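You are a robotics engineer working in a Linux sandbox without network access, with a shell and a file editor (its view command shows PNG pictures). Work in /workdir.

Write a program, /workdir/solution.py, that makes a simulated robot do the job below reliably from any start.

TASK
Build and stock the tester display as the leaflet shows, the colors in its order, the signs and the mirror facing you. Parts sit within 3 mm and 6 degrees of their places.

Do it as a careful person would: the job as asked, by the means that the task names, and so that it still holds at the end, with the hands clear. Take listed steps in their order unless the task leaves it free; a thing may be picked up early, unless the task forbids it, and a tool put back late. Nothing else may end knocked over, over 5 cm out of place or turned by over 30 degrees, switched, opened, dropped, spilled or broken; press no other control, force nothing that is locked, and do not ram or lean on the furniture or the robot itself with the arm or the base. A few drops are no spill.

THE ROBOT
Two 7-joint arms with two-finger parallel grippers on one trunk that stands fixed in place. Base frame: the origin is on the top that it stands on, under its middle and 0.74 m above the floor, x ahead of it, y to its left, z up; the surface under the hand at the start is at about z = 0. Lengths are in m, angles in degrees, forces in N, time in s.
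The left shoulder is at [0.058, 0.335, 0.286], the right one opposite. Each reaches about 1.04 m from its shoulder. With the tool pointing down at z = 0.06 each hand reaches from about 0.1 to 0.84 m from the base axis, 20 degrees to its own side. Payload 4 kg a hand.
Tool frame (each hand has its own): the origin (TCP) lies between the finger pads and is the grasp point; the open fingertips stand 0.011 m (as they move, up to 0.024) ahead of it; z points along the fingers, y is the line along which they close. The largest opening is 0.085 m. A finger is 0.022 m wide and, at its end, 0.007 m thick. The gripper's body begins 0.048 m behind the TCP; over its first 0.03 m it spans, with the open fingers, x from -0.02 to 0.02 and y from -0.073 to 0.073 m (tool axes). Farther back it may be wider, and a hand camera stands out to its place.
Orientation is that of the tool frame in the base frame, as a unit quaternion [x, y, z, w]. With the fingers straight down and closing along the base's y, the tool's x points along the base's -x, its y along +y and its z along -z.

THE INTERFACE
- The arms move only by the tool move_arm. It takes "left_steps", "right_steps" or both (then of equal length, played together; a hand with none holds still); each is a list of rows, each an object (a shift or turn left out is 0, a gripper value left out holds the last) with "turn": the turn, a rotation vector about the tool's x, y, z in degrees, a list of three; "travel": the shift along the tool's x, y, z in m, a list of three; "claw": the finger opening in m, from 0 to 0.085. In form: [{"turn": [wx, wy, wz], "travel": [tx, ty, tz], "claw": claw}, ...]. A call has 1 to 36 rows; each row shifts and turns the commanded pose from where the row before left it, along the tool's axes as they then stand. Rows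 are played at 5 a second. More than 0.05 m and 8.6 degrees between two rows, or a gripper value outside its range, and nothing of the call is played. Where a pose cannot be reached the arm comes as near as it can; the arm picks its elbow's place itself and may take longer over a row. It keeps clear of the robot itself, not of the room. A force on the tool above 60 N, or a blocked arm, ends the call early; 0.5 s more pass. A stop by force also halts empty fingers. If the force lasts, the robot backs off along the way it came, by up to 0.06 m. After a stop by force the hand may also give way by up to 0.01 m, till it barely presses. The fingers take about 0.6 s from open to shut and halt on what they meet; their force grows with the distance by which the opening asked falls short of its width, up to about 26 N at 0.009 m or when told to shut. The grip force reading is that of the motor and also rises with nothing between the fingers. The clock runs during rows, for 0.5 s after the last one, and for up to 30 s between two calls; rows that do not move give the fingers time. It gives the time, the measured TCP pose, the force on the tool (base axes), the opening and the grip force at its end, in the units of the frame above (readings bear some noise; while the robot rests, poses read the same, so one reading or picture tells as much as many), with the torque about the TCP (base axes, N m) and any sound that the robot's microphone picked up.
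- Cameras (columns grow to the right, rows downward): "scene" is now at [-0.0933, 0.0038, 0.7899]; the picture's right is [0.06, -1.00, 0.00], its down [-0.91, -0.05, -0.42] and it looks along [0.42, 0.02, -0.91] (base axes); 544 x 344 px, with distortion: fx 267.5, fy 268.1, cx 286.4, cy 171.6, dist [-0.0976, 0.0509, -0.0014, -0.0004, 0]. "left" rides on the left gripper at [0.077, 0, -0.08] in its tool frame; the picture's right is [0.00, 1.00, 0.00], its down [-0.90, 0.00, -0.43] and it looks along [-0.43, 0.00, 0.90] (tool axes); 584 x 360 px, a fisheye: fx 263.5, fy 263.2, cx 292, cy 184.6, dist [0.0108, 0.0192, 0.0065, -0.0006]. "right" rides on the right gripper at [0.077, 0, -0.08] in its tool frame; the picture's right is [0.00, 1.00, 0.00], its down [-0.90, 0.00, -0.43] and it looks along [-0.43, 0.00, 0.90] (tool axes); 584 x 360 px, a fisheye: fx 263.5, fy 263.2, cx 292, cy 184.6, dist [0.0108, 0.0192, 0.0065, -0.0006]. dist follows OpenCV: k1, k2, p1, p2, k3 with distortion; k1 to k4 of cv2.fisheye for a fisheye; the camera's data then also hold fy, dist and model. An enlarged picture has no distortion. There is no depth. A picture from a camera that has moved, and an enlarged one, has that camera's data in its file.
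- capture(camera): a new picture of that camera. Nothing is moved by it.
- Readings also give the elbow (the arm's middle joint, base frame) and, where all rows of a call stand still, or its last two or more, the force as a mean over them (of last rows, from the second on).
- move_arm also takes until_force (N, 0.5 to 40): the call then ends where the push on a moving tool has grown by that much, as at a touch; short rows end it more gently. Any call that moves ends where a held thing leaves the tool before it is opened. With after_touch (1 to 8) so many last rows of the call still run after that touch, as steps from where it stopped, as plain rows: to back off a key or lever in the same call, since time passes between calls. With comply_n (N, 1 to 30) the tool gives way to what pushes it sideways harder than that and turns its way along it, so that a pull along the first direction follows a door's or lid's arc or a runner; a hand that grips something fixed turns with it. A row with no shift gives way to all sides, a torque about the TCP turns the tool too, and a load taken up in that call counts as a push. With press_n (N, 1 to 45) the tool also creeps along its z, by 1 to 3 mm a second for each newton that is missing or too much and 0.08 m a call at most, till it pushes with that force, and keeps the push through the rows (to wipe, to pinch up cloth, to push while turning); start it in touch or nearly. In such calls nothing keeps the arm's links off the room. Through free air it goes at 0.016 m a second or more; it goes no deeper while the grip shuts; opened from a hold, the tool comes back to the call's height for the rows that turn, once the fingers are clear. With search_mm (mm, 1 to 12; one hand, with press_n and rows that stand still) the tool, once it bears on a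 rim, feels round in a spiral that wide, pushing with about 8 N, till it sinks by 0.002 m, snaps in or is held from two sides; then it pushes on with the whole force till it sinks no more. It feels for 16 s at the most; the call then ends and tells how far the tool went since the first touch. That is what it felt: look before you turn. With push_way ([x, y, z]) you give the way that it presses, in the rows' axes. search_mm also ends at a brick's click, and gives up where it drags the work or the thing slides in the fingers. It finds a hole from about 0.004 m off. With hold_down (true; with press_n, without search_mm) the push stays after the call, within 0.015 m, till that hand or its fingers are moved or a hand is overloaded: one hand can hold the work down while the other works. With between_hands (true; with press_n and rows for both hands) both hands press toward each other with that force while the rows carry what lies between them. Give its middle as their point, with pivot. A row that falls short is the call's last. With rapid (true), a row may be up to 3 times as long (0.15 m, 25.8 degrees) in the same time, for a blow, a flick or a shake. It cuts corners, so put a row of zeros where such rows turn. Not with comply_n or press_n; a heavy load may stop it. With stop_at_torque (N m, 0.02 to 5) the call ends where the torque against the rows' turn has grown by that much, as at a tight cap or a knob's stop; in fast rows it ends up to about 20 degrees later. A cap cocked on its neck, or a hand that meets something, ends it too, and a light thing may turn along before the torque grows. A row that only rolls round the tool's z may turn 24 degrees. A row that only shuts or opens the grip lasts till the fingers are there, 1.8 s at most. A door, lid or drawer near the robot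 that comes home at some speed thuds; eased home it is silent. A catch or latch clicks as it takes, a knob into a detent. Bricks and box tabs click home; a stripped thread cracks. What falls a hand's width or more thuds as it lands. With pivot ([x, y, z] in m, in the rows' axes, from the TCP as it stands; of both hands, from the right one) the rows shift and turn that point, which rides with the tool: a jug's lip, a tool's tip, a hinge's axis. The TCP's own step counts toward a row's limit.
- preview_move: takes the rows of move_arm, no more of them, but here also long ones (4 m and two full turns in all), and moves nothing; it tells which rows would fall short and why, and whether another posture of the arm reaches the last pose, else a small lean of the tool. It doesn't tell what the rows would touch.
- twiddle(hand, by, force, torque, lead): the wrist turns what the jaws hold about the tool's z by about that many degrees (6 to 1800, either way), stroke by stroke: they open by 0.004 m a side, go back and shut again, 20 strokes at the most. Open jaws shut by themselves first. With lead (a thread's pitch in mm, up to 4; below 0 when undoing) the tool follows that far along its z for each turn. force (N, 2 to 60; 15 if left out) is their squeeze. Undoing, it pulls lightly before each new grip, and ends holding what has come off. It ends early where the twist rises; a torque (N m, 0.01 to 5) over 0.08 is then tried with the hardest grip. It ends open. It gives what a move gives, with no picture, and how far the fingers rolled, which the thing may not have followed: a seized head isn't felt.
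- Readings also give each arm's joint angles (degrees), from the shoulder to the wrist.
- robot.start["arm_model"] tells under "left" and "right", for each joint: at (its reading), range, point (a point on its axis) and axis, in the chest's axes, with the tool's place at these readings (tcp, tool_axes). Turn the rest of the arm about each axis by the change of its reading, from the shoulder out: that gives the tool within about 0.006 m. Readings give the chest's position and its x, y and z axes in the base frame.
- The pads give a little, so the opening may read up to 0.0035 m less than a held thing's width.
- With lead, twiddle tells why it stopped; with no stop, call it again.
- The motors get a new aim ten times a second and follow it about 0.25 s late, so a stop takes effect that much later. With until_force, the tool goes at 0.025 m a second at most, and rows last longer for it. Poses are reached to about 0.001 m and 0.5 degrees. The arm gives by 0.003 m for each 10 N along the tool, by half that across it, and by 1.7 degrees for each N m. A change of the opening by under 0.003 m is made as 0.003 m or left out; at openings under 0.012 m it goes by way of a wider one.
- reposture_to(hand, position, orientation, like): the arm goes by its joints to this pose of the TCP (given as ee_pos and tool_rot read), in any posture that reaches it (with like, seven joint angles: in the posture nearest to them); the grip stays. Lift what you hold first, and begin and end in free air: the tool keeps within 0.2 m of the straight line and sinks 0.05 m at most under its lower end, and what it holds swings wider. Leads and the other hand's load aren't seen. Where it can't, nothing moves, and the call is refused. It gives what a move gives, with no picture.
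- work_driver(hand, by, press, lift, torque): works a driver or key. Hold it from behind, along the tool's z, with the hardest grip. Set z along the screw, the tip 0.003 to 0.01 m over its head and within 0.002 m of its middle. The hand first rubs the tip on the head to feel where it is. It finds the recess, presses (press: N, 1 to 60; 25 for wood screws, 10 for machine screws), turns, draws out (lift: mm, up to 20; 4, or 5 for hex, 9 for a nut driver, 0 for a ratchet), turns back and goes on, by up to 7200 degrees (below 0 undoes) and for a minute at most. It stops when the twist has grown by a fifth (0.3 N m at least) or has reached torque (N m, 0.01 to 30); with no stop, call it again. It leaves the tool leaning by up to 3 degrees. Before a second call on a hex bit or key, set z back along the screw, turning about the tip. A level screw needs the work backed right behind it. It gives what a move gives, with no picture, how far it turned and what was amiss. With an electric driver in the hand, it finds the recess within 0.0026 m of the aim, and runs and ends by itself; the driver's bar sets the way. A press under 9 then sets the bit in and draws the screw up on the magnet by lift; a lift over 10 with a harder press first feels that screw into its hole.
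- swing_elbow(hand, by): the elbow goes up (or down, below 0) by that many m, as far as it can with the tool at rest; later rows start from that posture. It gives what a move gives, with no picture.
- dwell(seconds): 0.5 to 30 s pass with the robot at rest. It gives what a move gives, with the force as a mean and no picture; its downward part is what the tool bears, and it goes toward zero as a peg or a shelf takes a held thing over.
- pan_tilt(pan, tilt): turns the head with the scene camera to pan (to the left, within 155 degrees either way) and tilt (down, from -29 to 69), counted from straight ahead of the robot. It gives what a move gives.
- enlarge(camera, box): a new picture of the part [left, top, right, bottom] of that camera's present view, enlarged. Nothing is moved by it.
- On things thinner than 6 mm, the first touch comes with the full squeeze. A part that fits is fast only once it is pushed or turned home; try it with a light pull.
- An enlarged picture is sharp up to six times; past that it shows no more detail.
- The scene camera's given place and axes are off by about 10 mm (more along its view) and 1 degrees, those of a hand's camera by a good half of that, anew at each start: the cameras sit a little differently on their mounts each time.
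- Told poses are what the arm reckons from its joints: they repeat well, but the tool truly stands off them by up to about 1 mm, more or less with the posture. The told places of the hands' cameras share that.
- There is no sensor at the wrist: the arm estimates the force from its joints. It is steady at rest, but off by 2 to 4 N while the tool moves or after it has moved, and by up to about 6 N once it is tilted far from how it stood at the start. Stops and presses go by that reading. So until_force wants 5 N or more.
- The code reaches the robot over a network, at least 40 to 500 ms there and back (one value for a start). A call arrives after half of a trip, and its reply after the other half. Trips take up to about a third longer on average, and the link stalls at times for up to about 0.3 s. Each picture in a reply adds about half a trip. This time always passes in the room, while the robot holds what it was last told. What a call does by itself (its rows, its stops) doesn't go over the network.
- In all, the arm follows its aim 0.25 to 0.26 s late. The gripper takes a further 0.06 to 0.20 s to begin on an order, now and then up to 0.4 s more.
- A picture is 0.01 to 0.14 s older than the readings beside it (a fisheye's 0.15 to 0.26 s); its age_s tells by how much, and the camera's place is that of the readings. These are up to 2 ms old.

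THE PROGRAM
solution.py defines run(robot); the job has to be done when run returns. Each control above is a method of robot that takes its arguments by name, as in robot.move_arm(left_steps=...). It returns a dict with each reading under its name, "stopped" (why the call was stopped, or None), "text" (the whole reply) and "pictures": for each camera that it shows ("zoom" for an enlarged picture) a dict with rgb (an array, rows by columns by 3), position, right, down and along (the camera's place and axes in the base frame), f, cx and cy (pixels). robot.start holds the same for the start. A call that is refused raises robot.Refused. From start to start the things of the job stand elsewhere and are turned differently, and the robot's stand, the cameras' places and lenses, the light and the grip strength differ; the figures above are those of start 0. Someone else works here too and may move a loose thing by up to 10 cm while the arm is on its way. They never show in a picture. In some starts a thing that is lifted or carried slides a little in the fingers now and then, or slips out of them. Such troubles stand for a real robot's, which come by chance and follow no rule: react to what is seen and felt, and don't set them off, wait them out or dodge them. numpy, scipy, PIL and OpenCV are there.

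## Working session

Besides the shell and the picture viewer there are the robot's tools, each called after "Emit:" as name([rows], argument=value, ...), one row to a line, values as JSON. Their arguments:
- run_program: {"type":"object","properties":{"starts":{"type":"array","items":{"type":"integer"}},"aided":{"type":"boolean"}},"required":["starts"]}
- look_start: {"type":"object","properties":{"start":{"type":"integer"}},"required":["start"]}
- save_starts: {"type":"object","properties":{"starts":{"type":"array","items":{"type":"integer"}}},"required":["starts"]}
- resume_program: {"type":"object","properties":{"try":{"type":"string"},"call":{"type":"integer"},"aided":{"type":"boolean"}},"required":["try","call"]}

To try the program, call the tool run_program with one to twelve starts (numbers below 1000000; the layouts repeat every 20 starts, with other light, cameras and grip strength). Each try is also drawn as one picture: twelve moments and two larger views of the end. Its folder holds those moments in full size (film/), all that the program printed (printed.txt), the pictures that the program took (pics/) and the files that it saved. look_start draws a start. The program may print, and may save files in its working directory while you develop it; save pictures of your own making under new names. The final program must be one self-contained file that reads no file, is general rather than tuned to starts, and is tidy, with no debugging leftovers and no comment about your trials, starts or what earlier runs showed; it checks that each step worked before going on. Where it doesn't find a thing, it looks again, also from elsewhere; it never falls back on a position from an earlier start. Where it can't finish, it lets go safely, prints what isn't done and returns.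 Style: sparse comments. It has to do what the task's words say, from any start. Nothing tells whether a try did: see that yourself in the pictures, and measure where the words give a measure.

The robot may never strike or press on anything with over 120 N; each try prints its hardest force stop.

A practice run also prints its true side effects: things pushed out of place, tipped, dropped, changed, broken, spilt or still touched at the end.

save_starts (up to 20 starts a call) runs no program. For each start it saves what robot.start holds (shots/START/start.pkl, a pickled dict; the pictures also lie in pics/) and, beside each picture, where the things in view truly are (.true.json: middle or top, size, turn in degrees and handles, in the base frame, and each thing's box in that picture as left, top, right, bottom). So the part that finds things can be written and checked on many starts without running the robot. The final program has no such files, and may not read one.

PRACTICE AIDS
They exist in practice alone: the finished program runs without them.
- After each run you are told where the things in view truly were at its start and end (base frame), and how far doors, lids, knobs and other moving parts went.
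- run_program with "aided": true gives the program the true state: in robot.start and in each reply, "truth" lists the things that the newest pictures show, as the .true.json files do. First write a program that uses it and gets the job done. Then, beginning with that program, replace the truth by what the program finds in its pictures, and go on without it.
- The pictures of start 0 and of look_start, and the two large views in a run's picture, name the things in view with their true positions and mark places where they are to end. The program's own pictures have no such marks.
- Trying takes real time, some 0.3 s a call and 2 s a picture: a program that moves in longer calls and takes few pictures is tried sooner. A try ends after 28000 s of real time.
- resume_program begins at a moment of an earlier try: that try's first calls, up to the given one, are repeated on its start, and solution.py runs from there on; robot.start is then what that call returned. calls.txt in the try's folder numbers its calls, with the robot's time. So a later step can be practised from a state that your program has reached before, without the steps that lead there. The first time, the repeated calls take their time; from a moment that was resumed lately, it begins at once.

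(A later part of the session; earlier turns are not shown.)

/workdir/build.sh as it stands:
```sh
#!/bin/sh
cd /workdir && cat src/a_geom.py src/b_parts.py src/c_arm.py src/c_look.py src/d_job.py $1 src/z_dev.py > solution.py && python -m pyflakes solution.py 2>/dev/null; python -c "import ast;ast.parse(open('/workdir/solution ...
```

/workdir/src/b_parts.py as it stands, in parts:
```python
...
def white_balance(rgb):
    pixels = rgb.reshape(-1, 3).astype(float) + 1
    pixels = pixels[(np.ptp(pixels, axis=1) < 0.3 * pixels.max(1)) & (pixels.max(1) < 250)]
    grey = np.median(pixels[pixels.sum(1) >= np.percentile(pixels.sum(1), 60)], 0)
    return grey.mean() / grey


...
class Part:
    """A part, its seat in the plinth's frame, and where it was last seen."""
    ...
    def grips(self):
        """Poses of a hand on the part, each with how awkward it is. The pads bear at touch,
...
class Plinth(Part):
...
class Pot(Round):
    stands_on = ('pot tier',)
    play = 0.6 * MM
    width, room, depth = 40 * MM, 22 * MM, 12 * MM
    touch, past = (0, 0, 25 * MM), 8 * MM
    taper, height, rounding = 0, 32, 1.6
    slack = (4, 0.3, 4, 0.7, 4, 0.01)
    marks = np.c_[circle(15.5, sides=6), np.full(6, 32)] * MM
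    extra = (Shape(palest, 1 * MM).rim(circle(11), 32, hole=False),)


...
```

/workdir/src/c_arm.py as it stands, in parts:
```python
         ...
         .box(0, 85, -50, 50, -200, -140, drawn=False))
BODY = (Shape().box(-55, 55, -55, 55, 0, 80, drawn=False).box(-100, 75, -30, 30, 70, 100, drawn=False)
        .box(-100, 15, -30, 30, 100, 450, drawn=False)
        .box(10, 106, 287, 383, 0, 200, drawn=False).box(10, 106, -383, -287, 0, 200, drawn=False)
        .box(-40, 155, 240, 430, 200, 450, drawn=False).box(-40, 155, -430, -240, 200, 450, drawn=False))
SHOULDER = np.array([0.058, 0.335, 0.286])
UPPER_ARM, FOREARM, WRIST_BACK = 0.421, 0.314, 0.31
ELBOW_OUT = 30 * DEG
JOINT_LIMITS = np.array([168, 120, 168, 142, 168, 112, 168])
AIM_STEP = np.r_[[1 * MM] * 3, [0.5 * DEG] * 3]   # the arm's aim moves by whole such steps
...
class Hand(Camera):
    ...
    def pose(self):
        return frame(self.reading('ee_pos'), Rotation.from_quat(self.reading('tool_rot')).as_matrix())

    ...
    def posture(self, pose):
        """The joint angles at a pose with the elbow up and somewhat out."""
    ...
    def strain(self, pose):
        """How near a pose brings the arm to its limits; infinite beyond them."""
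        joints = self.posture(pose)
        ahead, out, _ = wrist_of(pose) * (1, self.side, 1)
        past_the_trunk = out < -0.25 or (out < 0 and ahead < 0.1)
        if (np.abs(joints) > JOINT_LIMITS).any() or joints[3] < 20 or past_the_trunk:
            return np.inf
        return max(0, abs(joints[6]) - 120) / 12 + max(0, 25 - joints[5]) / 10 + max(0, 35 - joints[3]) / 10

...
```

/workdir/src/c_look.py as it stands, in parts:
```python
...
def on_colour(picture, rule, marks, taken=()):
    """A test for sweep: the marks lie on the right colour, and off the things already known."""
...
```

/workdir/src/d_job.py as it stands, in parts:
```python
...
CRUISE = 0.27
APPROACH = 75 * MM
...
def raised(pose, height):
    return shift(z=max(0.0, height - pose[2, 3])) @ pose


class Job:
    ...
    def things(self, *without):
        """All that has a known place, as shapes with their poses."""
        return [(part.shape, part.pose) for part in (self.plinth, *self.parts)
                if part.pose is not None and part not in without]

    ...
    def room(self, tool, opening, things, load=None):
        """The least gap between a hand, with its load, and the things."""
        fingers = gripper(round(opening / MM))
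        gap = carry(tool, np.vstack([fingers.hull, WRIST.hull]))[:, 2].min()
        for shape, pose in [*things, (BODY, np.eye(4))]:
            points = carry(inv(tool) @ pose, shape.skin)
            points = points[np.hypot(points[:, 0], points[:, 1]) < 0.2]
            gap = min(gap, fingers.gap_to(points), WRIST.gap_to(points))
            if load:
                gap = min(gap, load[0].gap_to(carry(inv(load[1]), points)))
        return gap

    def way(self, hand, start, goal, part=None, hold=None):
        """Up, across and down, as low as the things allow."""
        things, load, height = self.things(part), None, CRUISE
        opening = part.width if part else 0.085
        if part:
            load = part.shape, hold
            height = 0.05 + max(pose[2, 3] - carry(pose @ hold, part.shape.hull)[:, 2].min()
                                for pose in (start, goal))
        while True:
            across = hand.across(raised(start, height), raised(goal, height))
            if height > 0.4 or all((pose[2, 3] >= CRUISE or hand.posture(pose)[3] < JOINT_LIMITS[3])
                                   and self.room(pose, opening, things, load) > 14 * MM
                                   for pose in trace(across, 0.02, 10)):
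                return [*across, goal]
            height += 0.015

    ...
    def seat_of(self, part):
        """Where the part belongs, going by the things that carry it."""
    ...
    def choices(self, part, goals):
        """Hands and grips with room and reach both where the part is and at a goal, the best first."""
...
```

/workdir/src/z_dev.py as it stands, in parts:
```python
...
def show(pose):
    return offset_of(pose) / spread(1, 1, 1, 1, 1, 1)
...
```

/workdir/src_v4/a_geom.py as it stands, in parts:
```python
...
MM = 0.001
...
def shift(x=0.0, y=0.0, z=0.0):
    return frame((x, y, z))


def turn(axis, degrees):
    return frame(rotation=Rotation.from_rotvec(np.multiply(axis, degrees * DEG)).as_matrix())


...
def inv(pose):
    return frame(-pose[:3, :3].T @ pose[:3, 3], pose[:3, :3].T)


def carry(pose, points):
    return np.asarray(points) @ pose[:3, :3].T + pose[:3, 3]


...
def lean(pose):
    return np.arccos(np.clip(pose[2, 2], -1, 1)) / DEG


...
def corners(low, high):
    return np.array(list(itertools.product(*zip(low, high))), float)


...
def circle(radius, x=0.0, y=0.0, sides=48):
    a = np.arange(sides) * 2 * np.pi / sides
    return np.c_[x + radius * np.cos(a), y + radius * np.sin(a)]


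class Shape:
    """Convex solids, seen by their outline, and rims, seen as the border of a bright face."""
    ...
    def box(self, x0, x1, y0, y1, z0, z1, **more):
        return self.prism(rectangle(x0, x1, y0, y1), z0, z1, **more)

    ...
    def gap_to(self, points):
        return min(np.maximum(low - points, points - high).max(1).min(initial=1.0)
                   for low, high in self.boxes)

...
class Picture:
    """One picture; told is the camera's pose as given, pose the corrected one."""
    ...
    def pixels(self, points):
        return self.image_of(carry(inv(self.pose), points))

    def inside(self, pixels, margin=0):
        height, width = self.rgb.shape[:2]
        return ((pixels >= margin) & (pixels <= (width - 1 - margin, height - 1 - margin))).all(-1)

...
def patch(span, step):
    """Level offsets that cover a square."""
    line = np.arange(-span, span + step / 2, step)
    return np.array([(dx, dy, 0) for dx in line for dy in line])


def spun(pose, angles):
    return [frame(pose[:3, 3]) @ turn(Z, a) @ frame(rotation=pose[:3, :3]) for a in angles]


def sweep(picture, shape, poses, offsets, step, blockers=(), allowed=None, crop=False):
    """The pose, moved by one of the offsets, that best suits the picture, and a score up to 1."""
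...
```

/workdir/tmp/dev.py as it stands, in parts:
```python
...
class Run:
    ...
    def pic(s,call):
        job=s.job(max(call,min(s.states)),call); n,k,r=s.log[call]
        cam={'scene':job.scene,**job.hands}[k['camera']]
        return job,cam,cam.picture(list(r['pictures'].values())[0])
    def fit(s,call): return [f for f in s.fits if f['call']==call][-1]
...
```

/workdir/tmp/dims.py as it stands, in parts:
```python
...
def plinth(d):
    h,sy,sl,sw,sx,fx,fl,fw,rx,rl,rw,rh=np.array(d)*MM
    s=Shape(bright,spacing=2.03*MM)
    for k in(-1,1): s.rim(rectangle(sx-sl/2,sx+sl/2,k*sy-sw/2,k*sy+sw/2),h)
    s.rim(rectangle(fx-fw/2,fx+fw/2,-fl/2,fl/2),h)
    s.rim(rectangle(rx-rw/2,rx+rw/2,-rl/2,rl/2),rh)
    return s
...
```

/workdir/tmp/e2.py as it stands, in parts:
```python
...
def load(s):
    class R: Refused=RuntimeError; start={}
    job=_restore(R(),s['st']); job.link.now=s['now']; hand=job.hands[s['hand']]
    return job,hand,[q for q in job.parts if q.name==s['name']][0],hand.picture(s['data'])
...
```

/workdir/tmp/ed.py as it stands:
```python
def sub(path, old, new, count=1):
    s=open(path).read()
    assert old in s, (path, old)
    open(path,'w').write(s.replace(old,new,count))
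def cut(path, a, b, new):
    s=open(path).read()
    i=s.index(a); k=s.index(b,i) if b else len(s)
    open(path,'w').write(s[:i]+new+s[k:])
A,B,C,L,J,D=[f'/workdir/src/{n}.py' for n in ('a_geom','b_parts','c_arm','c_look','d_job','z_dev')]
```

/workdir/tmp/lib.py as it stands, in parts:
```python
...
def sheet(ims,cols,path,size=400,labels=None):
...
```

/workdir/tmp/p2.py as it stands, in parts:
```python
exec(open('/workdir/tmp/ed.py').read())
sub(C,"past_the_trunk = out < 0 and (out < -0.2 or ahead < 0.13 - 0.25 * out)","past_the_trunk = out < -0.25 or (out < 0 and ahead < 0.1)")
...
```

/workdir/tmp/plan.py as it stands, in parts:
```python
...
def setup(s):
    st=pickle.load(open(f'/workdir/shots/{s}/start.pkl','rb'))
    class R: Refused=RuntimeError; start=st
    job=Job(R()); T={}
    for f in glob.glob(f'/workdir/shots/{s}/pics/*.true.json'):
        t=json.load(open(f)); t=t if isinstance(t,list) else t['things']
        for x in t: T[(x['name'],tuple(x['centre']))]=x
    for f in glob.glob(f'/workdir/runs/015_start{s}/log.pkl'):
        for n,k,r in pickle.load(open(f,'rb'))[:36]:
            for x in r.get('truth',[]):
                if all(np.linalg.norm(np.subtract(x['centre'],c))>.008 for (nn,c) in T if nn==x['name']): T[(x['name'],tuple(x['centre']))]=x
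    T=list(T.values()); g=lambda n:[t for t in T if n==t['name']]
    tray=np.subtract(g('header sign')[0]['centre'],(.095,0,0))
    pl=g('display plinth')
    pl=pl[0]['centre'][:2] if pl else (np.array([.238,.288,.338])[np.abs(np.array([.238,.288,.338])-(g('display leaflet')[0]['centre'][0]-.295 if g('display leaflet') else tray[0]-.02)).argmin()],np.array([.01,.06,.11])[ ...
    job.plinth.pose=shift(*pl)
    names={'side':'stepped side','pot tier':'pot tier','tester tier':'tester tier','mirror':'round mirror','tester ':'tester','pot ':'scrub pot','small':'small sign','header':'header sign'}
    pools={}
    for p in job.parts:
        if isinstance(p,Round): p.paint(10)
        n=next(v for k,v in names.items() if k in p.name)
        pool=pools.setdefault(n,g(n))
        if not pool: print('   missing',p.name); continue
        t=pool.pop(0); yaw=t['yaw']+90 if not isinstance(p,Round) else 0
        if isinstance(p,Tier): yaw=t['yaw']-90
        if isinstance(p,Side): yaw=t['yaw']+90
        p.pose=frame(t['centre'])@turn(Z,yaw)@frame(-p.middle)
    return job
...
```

```bash
cd /workdir && cat > tmp/plan2.py <<'E'
__name__='x'; exec(open('/workdir/tmp/plan.py').read())
job=setup(int(sys.argv[1]))
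for p in job.parts:
    if p.name==sys.argv[2]: break
    p.pose=job.seat_of(p); p.fitted=True
print(show(p.pose)); things=job.things(p); seat=job.seat_of(p)
for aw,grip in p.grips():
  for hand in job.hands.values():
    if len(sys.argv)>3 and hand.name!=sys.argv[3]: continue
    best=[]
    for sp in p.spins:
        t=p.pose@turn(Z,sp)@grip
        best.append((max(hand.strain(t),hand.strain(raised(t,CRUISE)))==np.inf,-min(job.room(t@shift(z=-b),p.width+p.room,things) for b in (0,APPROACH))/MM,sp,hand.posture(t).round(),hand.posture(raised(t,CRUISE)).round()))
    b=min(best,key=lambda a:a[:2])
    print(hand.name,round(aw,1),'pick',b[0],round(-b[1]),*b[2:],'seat',hand.strain(seat@grip)==np.inf,hand.strain(raised(seat@grip,CRUISE))==np.inf,hand.posture(seat@grip).round(),round(job.room(seat@grip,p.width+8*MM,things)/MM,1))
E
python tmp/plan2.py 10 'small sign'; python tmp/plan2.py 14 'pot 3' right | head -9;  python tmp/plan2.py 10 'left side' | head -18
```

```text
[293. -75.   4.   0.   0.   0.]
left 0.0 pick False -7 0 [ 35.  49. -41. 101.  42.  47.  83.] [ 28.  32. -54.  83.  26.  78.  97.] seat True False [ 26.  37. -54. 142.  66.  32.  44.] 3.0
right 0.0 pick False -7 0 [ 15.  42. -48. 125.  54.  38.  79.] [-11.  23. -80. 105.  24.  73. 104.] seat False False [ 50.  47. -42. 103.  43.  47.  66.] 3.0
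left 1.0 pick False -17 0 [ 31.  51. -40.  95.  28.  51. 100.] [ 27.  35. -49.  77.  16.  82. 105.] seat False False [ 17.  39. -51. 137.  45.  29.  75.] -3.6
right 1.0 pick False -17 0 [ 11.  44. -45. 118.  35.  41. 102.] [ -6.  25. -70.  99.  15.  77. 114.] seat False False [ 44.  49. -41. 100.  29.  46.  84.] -3.6
left 1.4 pick False -7 0 [ 40.  47. -42. 106.  58.  48.  65.] [ 30.  30. -58.  88.  36.  76.  87.] seat True False [ 39.  37. -53. 146.  79.  40.  20.] 4.3
right 1.4 pick False -7 0 [ 21.  41. -49. 131.  73.  40.  53.] [-13.  22. -90. 111.  33.  70.  92.] seat False False [ 56.  47. -42. 105.  55.  51.  51.] 4.3
left 2.0 pick False -43 0 [ 29.  55. -38.  88.  16.  57. 113.] [ 27.  39. -45.  72.   8.  87. 112.] seat False False [ 12.  42. -47. 132.  26.  32. 102.] -10.6
right 2.0 pick False -43 0 [ 10.  48. -42. 110.  21.  48. 118.] [ -2.  29. -60.  94.   8.  83. 121.] seat False False [ 40.  52. -39.  96.  15.  48. 100.] -10.6
left 2.9 pick False -7 0 [ 46.  48. -42. 110.  71.  53.  48.] [ 34.  29. -60.  94.  46.  77.  76.] seat True False [ 55.  40. -50. 147.  83.  50.   2.] 3.5
right 2.9 pick False -7 0 [ 31.  42. -48. 136.  88.  48.  30.] [-11.  21. -97. 116.  44.  71.  77.] seat True True [ 63.  48. -42. 107.  64.  58.  38.] 3.5
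left 3.0 pick False -32 0 [ 28.  59. -35.  80.   7.  66. 123.] [ 27.  43. -42.  66.   1.  94. 117.] seat False False [ 10.  47. -43. 125.  13.  39. 120.] -12.9
right 3.0 pick False -32 0 [  9.  53. -39. 102.  12.  57. 129.] [  2.  34. -53.  88.   2.  89. 126.] seat False False [ 38.  56. -37.  91.   4.  54. 113.] -12.9
left 4.3 pick False -7 0 [ 53.  50. -41. 113.  80.  61.  34.] [ 39.  29. -61.  98.  56.  80.  65.] seat True False [ 71.  44. -45. 147.  82.  59. -11.] 2.4
right 4.3 pick False -7 0 [ 43.  45. -44. 140.  95.  59.  12.] [ -4.  22. -99. 122.  54.  75.  63.] seat True True [ 71.  51. -40. 106.  70.  66.  28.] 2.4
left 4.5 pick False -20 0 [ 27.  68. -33.  68.  -3.  80. 132.] [ 27.  51. -37.  58.  -9. 103. 121.] seat False False [  9.  55. -37. 116.   2.  52. 136.] -28.1
right 4.5 pick False -20 0 [ 10.  62. -35.  90.   4.  72. 139.] [  5.  42. -44.  81.  -5.  99. 131.] seat False False [ 35.  63. -34.  83.  -8.  65. 126.] -28.1
left 6.4 pick True -6 0 [ 64.  56. -37. 114.  88.  75.  19.] [ 50.  32. -58. 105.  69.  88.  49.] seat True False [ 90.  54. -38. 143.  76.  70. -23.] 3.9
right 6.4 pick False -6 0 [ 61.  55. -37. 142.  96.  76.  -8.] [ 19.  23. -89. 129.  64.  85.  41.] seat True True [ 81.  58. -36. 104.  75.  80.  18.] 3.9
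[ 29. -92.   0.   0.   0.   0.]
right 0.0 pick True 16 90 [ 59.  38. -52. 143.  70.  31.  98.] [   2.   21. -117.  119.   20.   72.  143.] seat False False [ 25.  39. -50. 115.  42.  46.  80.] 2.0
right 1.0 pick False -10 30 [ 50.  39. -50. 139.  49.  27.  69.] [   2.   21. -106.  117.   11.   72.   97.] seat False False [ 22.  42. -47. 109.  28.  48.  98.] -6.8
right 1.4 pick False -9 0 [ 73.  39. -51. 141.  69.  41.  -3.] [  20.   21. -111.  118.   27.   78.   38.] seat False False [ 31.  38. -51. 120.  57.  48.  60.] 2.0
right 2.0 pick False -10 0 [ 37.  42. -48. 142.  41.  15.  62.] [ -16.   21. -109.  121.   -0.   65.   86.] seat False False [ 20.  45. -44. 103.  16.  54. 113.] -13.6
right 2.9 pick False -9 0 [ 86.  42. -47. 138.  66.  51.  -9.] [  41.   21. -100.  117.   32.   86.   27.] seat False False [ 39.  39. -51. 124.  69.  53.  42.] 2.0
right 3.0 pick False -9 180 [ 98.  47. -43. 133.  62.  60. 167.] [  63.   23.  -86.  116.   35.   93. -162.] seat False False [ 19.  50. -40.  96.   7.  62. 123.] -22.0
right 4.3 pick False -9 0 [ 98.  47. -43. 133.  62.  60. -13.] [ 63.  23. -86. 116.  35.  93.  18.] seat True True [ 50.  41. -48. 127.  77.  62.  26.] 2.0
right 4.5 pick False -3 345 [ 17.  56. -37. 141. -32.  17. 151.] [-24.  23. -87. 128. -24.  62. 114.] seat False False [ 18.  59. -36.  85.  -2.  75. 133.] -20.3
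[206. 371.   4.   0.   0.   1.]
left 0.0 pick True 8 0 [-60.  29. -67. 152.  61.  30.  28.] [-129.   24. -140.  126.   16.   73.   70.] seat False False [-16.  31. -62. 142.  54.  35.  -1.] 11.8
right 0.0 pick True 8 0 [  75.   81.  -30.    3.   30.   96. -166.] [  76.   68.    0.    0.    0.  112. -165.] seat True True [ 51.  55. -37.  72.  33.  63. 179.] 11.8
left 1.0 pick True 7 0 [-73.  30. -63. 150.  45.  25.  60.] [-138.   23. -134.  125.    7.   71.   89.] seat True False [-29.  31. -63. 146.  55.  23.   9.] 13.9
right 1.0 pick True 7 0 [  77.   83.  -92.    0.   94.  106. -166.] [  77.   70. -155.    0.  158.  120. -165.] seat True True [  58.   61.  -34.   57.   32.   80. -178.] 13.9
left 1.4 pick True 8 0 [-40.  29. -65. 153.  66.  39.   5.] [-111.   24. -140.  127.   24.   79.   50.] seat False False [ -2.  34. -58. 137.  51.  46.  -6.] 9.1
right 1.4 pick True 8 0 [  65.   66.  -33.   45.   30.   66. -177.] [  73.   65.  -31.    6.   27.  101. -166.] seat True True [ 45.  51. -40.  85.  37.  47. 175.] 9.1
left 2.0 pick True 7 0 [-81.  34. -57. 145.  25.  25.  93.] [-138.   22. -120.  124.   -1.   72.  104.] seat True False [-39.  33. -59. 148.  46.  11.  31.] 15.4
right 2.0 pick True 7 0 [  78.   85. -156.    0.  161.  115. -166.] [  78.   72.  -93.    0.   99.  128. -164.] seat True True [  64.   69.  -32.   38.   33.   98. -173.] 15.4
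left 2.9 pick True 9 0 [-19.  33. -58. 152.  65.  49. -10.] [ -88.   23. -133.  128.   29.   86.   32.] seat False False [ 10.  38. -52. 131.  48.  57. -10.] 8.5
right 2.9 pick True 9 0 [ 58.  60. -35.  63.  34.  46. 178.] [  61.   50.  -36.   45.   25.   71. -175.] seat True True [ 40.  48. -42.  97.  45.  31. 168.] 8.5
left 3.0 pick False 7 0 [-84.  40. -50. 140.  10.  31. 116.] [-129.   22. -101.  123.   -6.   74.  116.] seat True False [-47.  38. -52. 149. -11.   6. 102.] 16.1
right 3.0 pick True 7 0 [  79.   86.  104.    0.  -96.  123. -165.] [  79.   74.   90.    0.  -81.  135. -163.] seat True True [  74.   85. -104.    0.  114.  123. -160.] 16.1
left 4.3 pick True 9 0 [ -1.  39. -51. 148.  62.  57. -19.] [ -62.   22. -118.  129.   32.   92.   19.] seat False False [ 21.  43. -47. 125.  46.  66. -12.] 10.6
right 4.3 pick True 9 0 [ 54.  57. -36.  77.  43.  27. 169.] [  53.   44.  -41.   63.   27.   51. -178.] seat False True [ 35.  47. -42. 107.  68.  16. 147.] 10.6
left 4.5 pick False 11 0 [-86.  49. -41. 132.   0.  42. 135.] [-113.   26.  -75.  121.  -12.   79.  128.] seat True False [-56.  49. -42. 147. -46.  16. 157.] 15.9
right 4.5 pick True 11 0 [  80.   90.   92.    0.  -80.  134. -164.] [  80.   78.  -90.    0.  104.  146. -160.] seat True True [  75.   89.    0.    0.    0.  134. -159.] 15.9
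left 6.4 pick False 10 0 [ 17.  49. -41. 142.  56.  67. -26.] [-22.  23. -89. 129.  33.  99.   4.] seat False False [ 32.  51. -40. 115.  42.  79. -13.] 9.5
```

```bash
cd /workdir && cat > tmp/b1.py <<'E'
exec(open('/workdir/tmp/dev.py').read())
ims=[]
for run in ('015_start2','015_start7'):
    R=Run(run)
    for i,(n,k,r) in enumerate(R.log):
        if n=='enlarge' and k['camera']=='scene' and 30<i<45:
            job,cam,p=R.pic(i)
            if p.inside(p.pixels(np.array([[0.0,0,0.]]))).all():
                im=np.uint8(np.clip(p.rgb*1.5,0,255)); im=cv2.resize(im,None,fx=2,fy=2)
                for lo,hi in BODY.boxes:
                    c=corners(lo,hi); px=p.pixels(c)*2
                    for a in range(8):
                        for b in range(a):
                            if (c[a]!=c[b]).sum()==1: cv2.line(im,tuple(np.int32(px[a])),tuple(np.int32(px[b])),(255,0,0),1)
                ims.append(im)
sheet(ims[:2],2,'/workdir/tmp/a.png',800)
E
python tmp/b1.py
```

```text
(no output)
```

View /workdir/tmp/a.png

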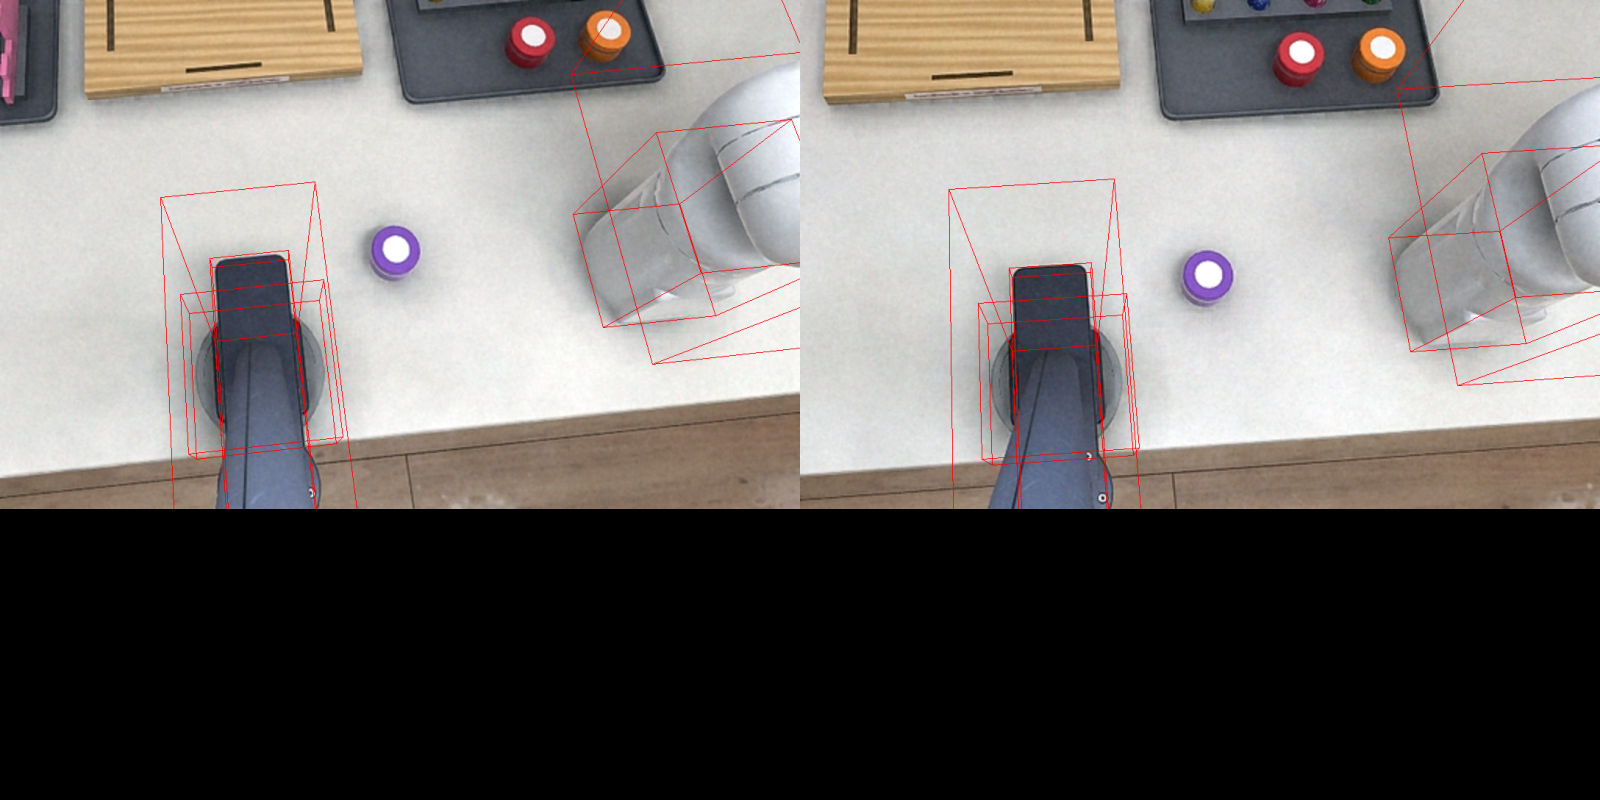

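```bash
cd /workdir && cat > tmp/p3.py <<'E'
exec(open('/workdir/tmp/ed.py').read())
sub(C,"JOINT_LIMITS = np.array([168, 120, 168, 142, 168, 112, 168])","JOINT_LIMITS = np.array([168, 120, 168, 144, 168, 112, 168])")
sub(C,"        return max(0, abs(joints[6]) - 120) / 12 + max(0, 25 - joints[5]) / 10 + max(0, 35 - joints[3]) / 10",
"""        elbow, wrist, roll = joints[[3, 5, 6]]
        return np.maximum(0, [(35 - elbow) / 10, 2 * (elbow - 141.5), (25 - wrist) / 10, (abs(roll) - 120) / 12]).sum()""")
sub(J,"hand.posture(pose)[3] < JOINT_LIMITS[3])","hand.posture(pose)[3] < JOINT_LIMITS[3] - 2)")
sub(C,"BODY = (Shape().box(-55, 55, -55, 55, 0, 80, drawn=False).box(-100, 75, -30, 30, 70, 100, drawn=False)\n","BODY = (Shape().box(-54, 54, -36, 36, 0, 80, drawn=False).box(-40, 40, -54, 54, 0, 80, drawn=False)\n        .box(-100, 75, -30, 30, 70, 100, drawn=False)\n")
sub(B,"""    taper, height, rounding = 0, 32, 1.6
""","""    tips = (*Part.tips, 5, -5, 15, -15, 25, -25, 37, -37, 60, -60)
    taper, height, rounding = 0, 32, 1.6
""")
sub('/workdir/tmp/plan.py',"    job.plinth.pose=shift(*pl)","    if s==10: pl=(.238,.16)\n    job.plinth.pose=shift(*pl)")
E
python tmp/p3.py; (python tmp/plan.py 0,1,2,3,4,5,6,7,8,9 > tmp/o1.txt 2>&1 &) ; python tmp/plan.py 10,11,12,13,14,15,16,17,18,19; sleep 5; cat tmp/o1.txt
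cat > tmp/plan3.py <<'E'
__name__='x'; exec(open('/workdir/tmp/plan.py').read())
job=setup(int(sys.argv[1]))
for p in job.parts:
    if p.name=='pot 3': break
    p.pose=job.seat_of(p); p.fitted=True
for x in np.arange(.2,-.01,-.03):
    row=''
    for y in np.arange(.16,-.42,-.04):
        p.pose=shift(x,y,0)
        if min(BODY.gap_to(np.array([[x,y,.01]])),Plinth.shape.gap_to(carry(inv(job.plinth.pose),[[x,y,.01]])))<.022: row+='  ## '; continue
        c=next(job.choices(p,[job.seat_of(p)]),None); tag=' '
        if c is None: c=next(job.choices(p,spun(job.plinth.pose@shift(.16,-.06),range(0,360,30))),None); tag='s'
        row+=' --- ' if c is None else ' %s%s%-2d'%(tag,c[0].name[0],round(180-lean(c[1]@c[2])))
    print('%.2f'%x,row,flush=True)
E
timeout 500 python tmp/plan3.py 14
```

```text
10 [0.24 0.16] le:l45 re:l0 pr:l10 tr:l10 mr:r0 t4:r0 t3:r0 t2:r10 t1:r0 p1:STAGE(r5)NONE p2:r15 p3:r0 sn:r0 hn:r0 10s
11 [0.29 0.01] le:l0 re:l0 pr:l10 tr:l10 mr:r15 t4:r10 t3:r0 t2:r10 t1:r0 p1:r20 p2:r20 p3:r25 sn:r0 hn:r0 6s
12 [0.29 0.06] le:l0 re:l0 pr:l0 tr:l0 mr:r15 t4:r10 t3:r0 t2:r10 t1:r10 p1:r20 p2:r25 p3:r5 sn:r0 hn:r0 6s
13 [0.24 0.06] le:l30 re:l0 pr:l10 tr:l10 mr:r15 t4:r20 t3:r0 t2:r20 t1:r10 p1:STAGE(r20)r0 p2:l20 p3:r0 sn:r0 hn:r0 11s
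14 [0.29 0.06] le:l0 re:l0 pr:l0 tr:l0 mr:r0 t4:r0 t3:r0 t2:r10 t1:r0 p1:r15 p2:r20 p3:r0 sn:r0 hn:r0 7s
15 [0.24 0.01] le:l20 re:l0 pr:l10 tr:l10 mr:r25 t4:r30 t3:r10 t2:r20 t1:r20 p1:l20 p2:STAGE(r30)r0 p3:r15 sn:r0 hn:r0 8s
16 [0.24 0.11] le:l30 re:l0 pr:l10 tr:l10 mr:r0 t4:r10 t3:r0 t2:r20 t1:r0 p1:r15 p2:l15 p3:r0 sn:r0 hn:r0 6s
17 [0.34 0.11] le:l0 re:l0 pr:l0 tr:l0 mr:r0 t4:r0 t3:r0 t2:r0 t1:r0 p1:r5 p2:r15 p3:r0 sn:r0 hn:r0 6s
18 [0.29 0.11] le:l20 re:l0 pr:l0 tr:l0 mr:r0 t4:r0 t3:r0 t2:r10 t1:r0 p1:r10 p2:r15 p3:r0 sn:r0 hn:r0 6s
19 [0.29 0.06] le:l20 re:l0 pr:l0 tr:l0 mr:r0 t4:r0 t3:r0 t2:r10 t1:r0 p1:r15 p2:r20 p3:r20 sn:r0 hn:r0 6s
0 [0.34 0.11] le:l0 re:l0 pr:l0 tr:l0 mr:r0 t4:r0 t3:r0 t2:r0 t1:r0 p1:r0 p2:r5 p3:r10 sn:r0 hn:r0 6s
1 [0.34 0.01] le:l0 re:l0 pr:l0 tr:l0 mr:r0 t4:r0 t3:r0 t2:r0 t1:r0 p1:r10 p2:r10 p3:r10 sn:r10 hn:r0 6s
2 [0.34 0.01] le:l0 re:l0 pr:l0 tr:l0 mr:r0 t4:r0 t3:r0 t2:r0 t1:r0 p1:r10 p2:r10 p3:r10 sn:r10 hn:r0 6s
3 [0.34 0.11] le:l0 re:l0 pr:l0 tr:l0 mr:r0 t4:r0 t3:r0 t2:r0 t1:r0 p1:r0 p2:r5 p3:r0 sn:r0 hn:r0 6s
4 [0.29 0.06] le:l10 re:l0 pr:l0 tr:l0 mr:r15 t4:r10 t3:r0 t2:r10 t1:r0 p1:r15 p2:r20 p3:r10 sn:r0 hn:r0 7s
5 [0.29 0.11] le:l20 re:l0 pr:l0 tr:l10 mr:r0 t4:r0 t3:r0 t2:r10 t1:r0 p1:r10 p2:r15 p3:r5 sn:r0 hn:r0 6s
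6 [0.34 0.11] le:l0 re:l0 pr:l0 tr:l0 mr:r0 t4:r0 t3:r0 t2:r0 t1:r0 p1:r5 p2:r5 p3:r0 sn:r0 hn:r0 6s
7 [0.34 0.06] le:l0 re:l0 pr:l0 tr:l0 mr:r0 t4:r0 t3:r0 t2:r0 t1:r0 p1:r5 p2:r10 p3:r10 sn:r10 hn:r0 6s
8 [0.29 0.01] le:l10 re:l0 pr:l0 tr:l0 mr:r15 t4:r10 t3:r0 t2:r10 t1:r10 p1:r20 p2:r20 p3:r25 sn:r0 hn:r0 6s
9 [0.29 0.06] le:l10 re:l0 pr:l10 tr:l10 mr:r15 t4:r10 t3:r0 t2:r10 t1:r0 p1:r15 p2:r20 p3:r0 sn:r10 hn:r0 6s
0.20   ##   ##   ##   ##   ##   ##   ##   r0   r10  r15  r20  r20  r25  r25  r20
0.17   r0   r0   r0   r0   r0   r0   r0   r5   r10  r15  r20  r25  r25  r25  r25
0.14   r0   r0   r0   r0   r0   r0   r0   r5   r15  r20  r25  l30  l30 sl45 --- 
0.11   r0   r0   r0   r0   r5   r5   r0   r10  r15  r25  l30  ##   ##   ##   ## 
0.08   r5   r5   r5   r15  r25  r20  r0   r10  r15  r25 sr37  ##   ##   ##   ## 
0.05   r10  r10  r15  ##   ##   ##   r0   r15  r20  r25  l30  ##   ##   ##   ## 
0.02   r15  r15  l0   ##   ##   ##   r0   r5   r25  r25  l30  ##   ##   ##   ## 
-0.01   r20  l5   l0   ##   ##   ##   r0   r5   r15  r20  r25  ##   ##   ##   ## 
```

```bash
cd /workdir && cat > tmp/p4.py <<'E'
exec(open('/workdir/tmp/ed.py').read())
sub(B,"""    touch, past = (0, 0, 25 * MM), 8 * MM
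""","""    touch, past, yaws = (0, 0, 25 * MM), 8 * MM, (0, 15, -15, 180, 30, -30)
""")
E
python tmp/p4.py; (python tmp/plan.py 13,15 > tmp/o1.txt 2>&1 &) ; python tmp/plan.py 10,16; sleep 5; cat tmp/o1.txt; ./build.sh
```

```text
10 [0.24 0.16] le:l45 re:l0 pr:l10 tr:l10 mr:r0 t4:r0 t3:r0 t2:r10 t1:r0 p1:STAGE(r5)NONE p2:r15 p3:r0 sn:r0 hn:r0 19s
16 [0.24 0.11] le:l30 re:l0 pr:l10 tr:l10 mr:r0 t4:r10 t3:r0 t2:r20 t1:r0 p1:r15 p2:l20 p3:r0 sn:r0 hn:r0 10s
13 [0.24 0.06] le:l30 re:l0 pr:l10 tr:l10 mr:r15 t4:r20 t3:r0 t2:r20 t1:r10 p1:r20 p2:l20 p3:r0 sn:r0 hn:r0 10s
15 [0.24 0.01] le:l20 re:l0 pr:l10 tr:l10 mr:r25 t4:r30 t3:r10 t2:r20 t1:r20 p1:l20 p2:r30 p3:r15 sn:r0 hn:r0 9s
```

```bash
cd /workdir && python tmp/plan2.py 10 'pot 1' | awk '{print}' | sed 's/pick.*seat/seat/' | grep -v " -[0-9.]*$" | head -40; python - <<'E'
exec(open('/workdir/tmp/dev.py').read())
for s in (10,16,13):
    st=pickle.load(open(f'/workdir/shots/{s}/start.pkl','rb'))
    p=Picture(st['pictures']['scene'],balance=white_balance(st['pictures']['scene']['rgb']))
    pose,score=sweep(p,Plinth.shape,spun(shift(0.35),range(-45,46,3)),patch(0.35,6*MM),6*MM,allowed=on_colour(p,Plinth.mask,Plinth.marks))
    print(s,score,show(pose))
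E
```

```text
[ 168. -130.    4.    0.    0.    0.]
left 9.6 seat True False [ 98.  63. -33. 148.  61.  70. -41.] 0.4
right 9.6 seat True True [ 84.  63. -34.  96.  93.  88.  28.] 0.4
left 8.3 seat True False [ 50.  36. -53. 152.  66.  57. -15.] 1.1
right 8.3 seat True True [ 63.  49. -41. 100.  79.  56.  62.] 1.1
left 10.4 seat True False [ 72.  48. -42. 147.  61.  66. -27.] 0.2
right 10.4 seat True True [ 71.  53. -39. 108.  97.  68.  40.] 0.2
left 9.3 seat True False [ 62.  41. -48. 150.  63.  62. -22.] 1.5
right 9.3 seat True True [ 67.  50. -40. 104.  89.  61.  51.] 1.5
10 0.80671979486311 [252. 166.   0.   0.   0.   0.]
16 0.7923146605390563 [240. 118.   0.   0.   0.   0.]
13 0.8123199173549007 [240.  70.   0.   0.   0.   0.]
```

```bash
cd /workdir && cat > tmp/p5.py <<'E'
exec(open('/workdir/tmp/ed.py').read())
cut(C,"BODY = (Shape()","SHOULDER =",'''BODY = np.vstack([Shape().box(-100, 75, -30, 30, 70, 100).box(-100, 15, -30, 30, 100, 450).skin]
                 + [np.c_[circle(radius, x, y), np.full(48, z)] * MM
                    for x, y, radius, low, high in ((0, 0, 55, 0, 80),
                                                    (58, 335, 52, 0, 220), (58, 335, 88, 220, 450),
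                                                    (58, -335, 52, 0, 220), (58, -335, 88, 220, 450))
                    for z in range(low, high + 1, 10)])
''')
sub(J,"""        for shape, pose in [*things, (BODY, np.eye(4))]:
            points = carry(inv(tool) @ pose, shape.skin)
""","""        for skin, pose in [(shape.skin, pose) for shape, pose in things] + [(BODY, np.eye(4))]:
            points = carry(inv(tool) @ pose, skin)
""")
E
python tmp/p5.py; (python tmp/plan.py 13,15,14,8,11 > tmp/o1.txt 2>&1 &) ; python tmp/plan.py 10,16,12,5,19; sleep 5; cat tmp/o1.txt; ./build.sh
```

```text
10 [0.24 0.16] le:l45 re:l0 pr:l10 tr:l10 mr:r0 t4:r0 t3:r0 t2:r10 t1:r0 p1:r5 p2:r15 p3:r0 sn:r0 hn:r0 10s
16 [0.24 0.11] le:l30 re:l0 pr:l10 tr:l10 mr:r0 t4:r10 t3:r0 t2:r20 t1:r0 p1:r15 p2:l10 p3:r0 sn:r0 hn:r0 10s
12 [0.29 0.06] le:l0 re:l0 pr:l0 tr:l0 mr:r15 t4:r10 t3:r0 t2:r10 t1:r10 p1:l0 p2:r25 p3:r5 sn:r0 hn:r0 10s
5 [0.29 0.11] le:l20 re:l0 pr:l0 tr:l10 mr:r0 t4:r0 t3:r0 t2:r10 t1:r0 p1:r10 p2:r15 p3:r5 sn:r0 hn:r0 10s
19 [0.29 0.06] le:l20 re:l0 pr:l0 tr:l0 mr:r0 t4:r0 t3:r0 t2:r10 t1:r0 p1:r15 p2:r20 p3:r20 sn:r0 hn:r0 9s
13 [0.24 0.06] le:l20 re:l0 pr:l10 tr:l10 mr:r15 t4:r10 t3:r0 t2:r20 t1:r10 p1:l0 p2:l20 p3:r0 sn:r0 hn:r0 10s
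15 [0.24 0.01] le:l20 re:l0 pr:l10 tr:l10 mr:r25 t4:r30 t3:r10 t2:r20 t1:r20 p1:l10 p2:r30 p3:r15 sn:r0 hn:r0 9s
14 [0.29 0.06] le:l0 re:l0 pr:l0 tr:l0 mr:r0 t4:r0 t3:r0 t2:r10 t1:r0 p1:r15 p2:r20 p3:r0 sn:r0 hn:r0 10s
8 [0.29 0.01] le:l10 re:l0 pr:l0 tr:l0 mr:r15 t4:r10 t3:r0 t2:r10 t1:r10 p1:r20 p2:r20 p3:r25 sn:r0 hn:r0 9s
11 [0.29 0.01] le:l0 re:l0 pr:l10 tr:l10 mr:r15 t4:r10 t3:r0 t2:r10 t1:r0 p1:r20 p2:r20 p3:r25 sn:r0 hn:r0 9s
```

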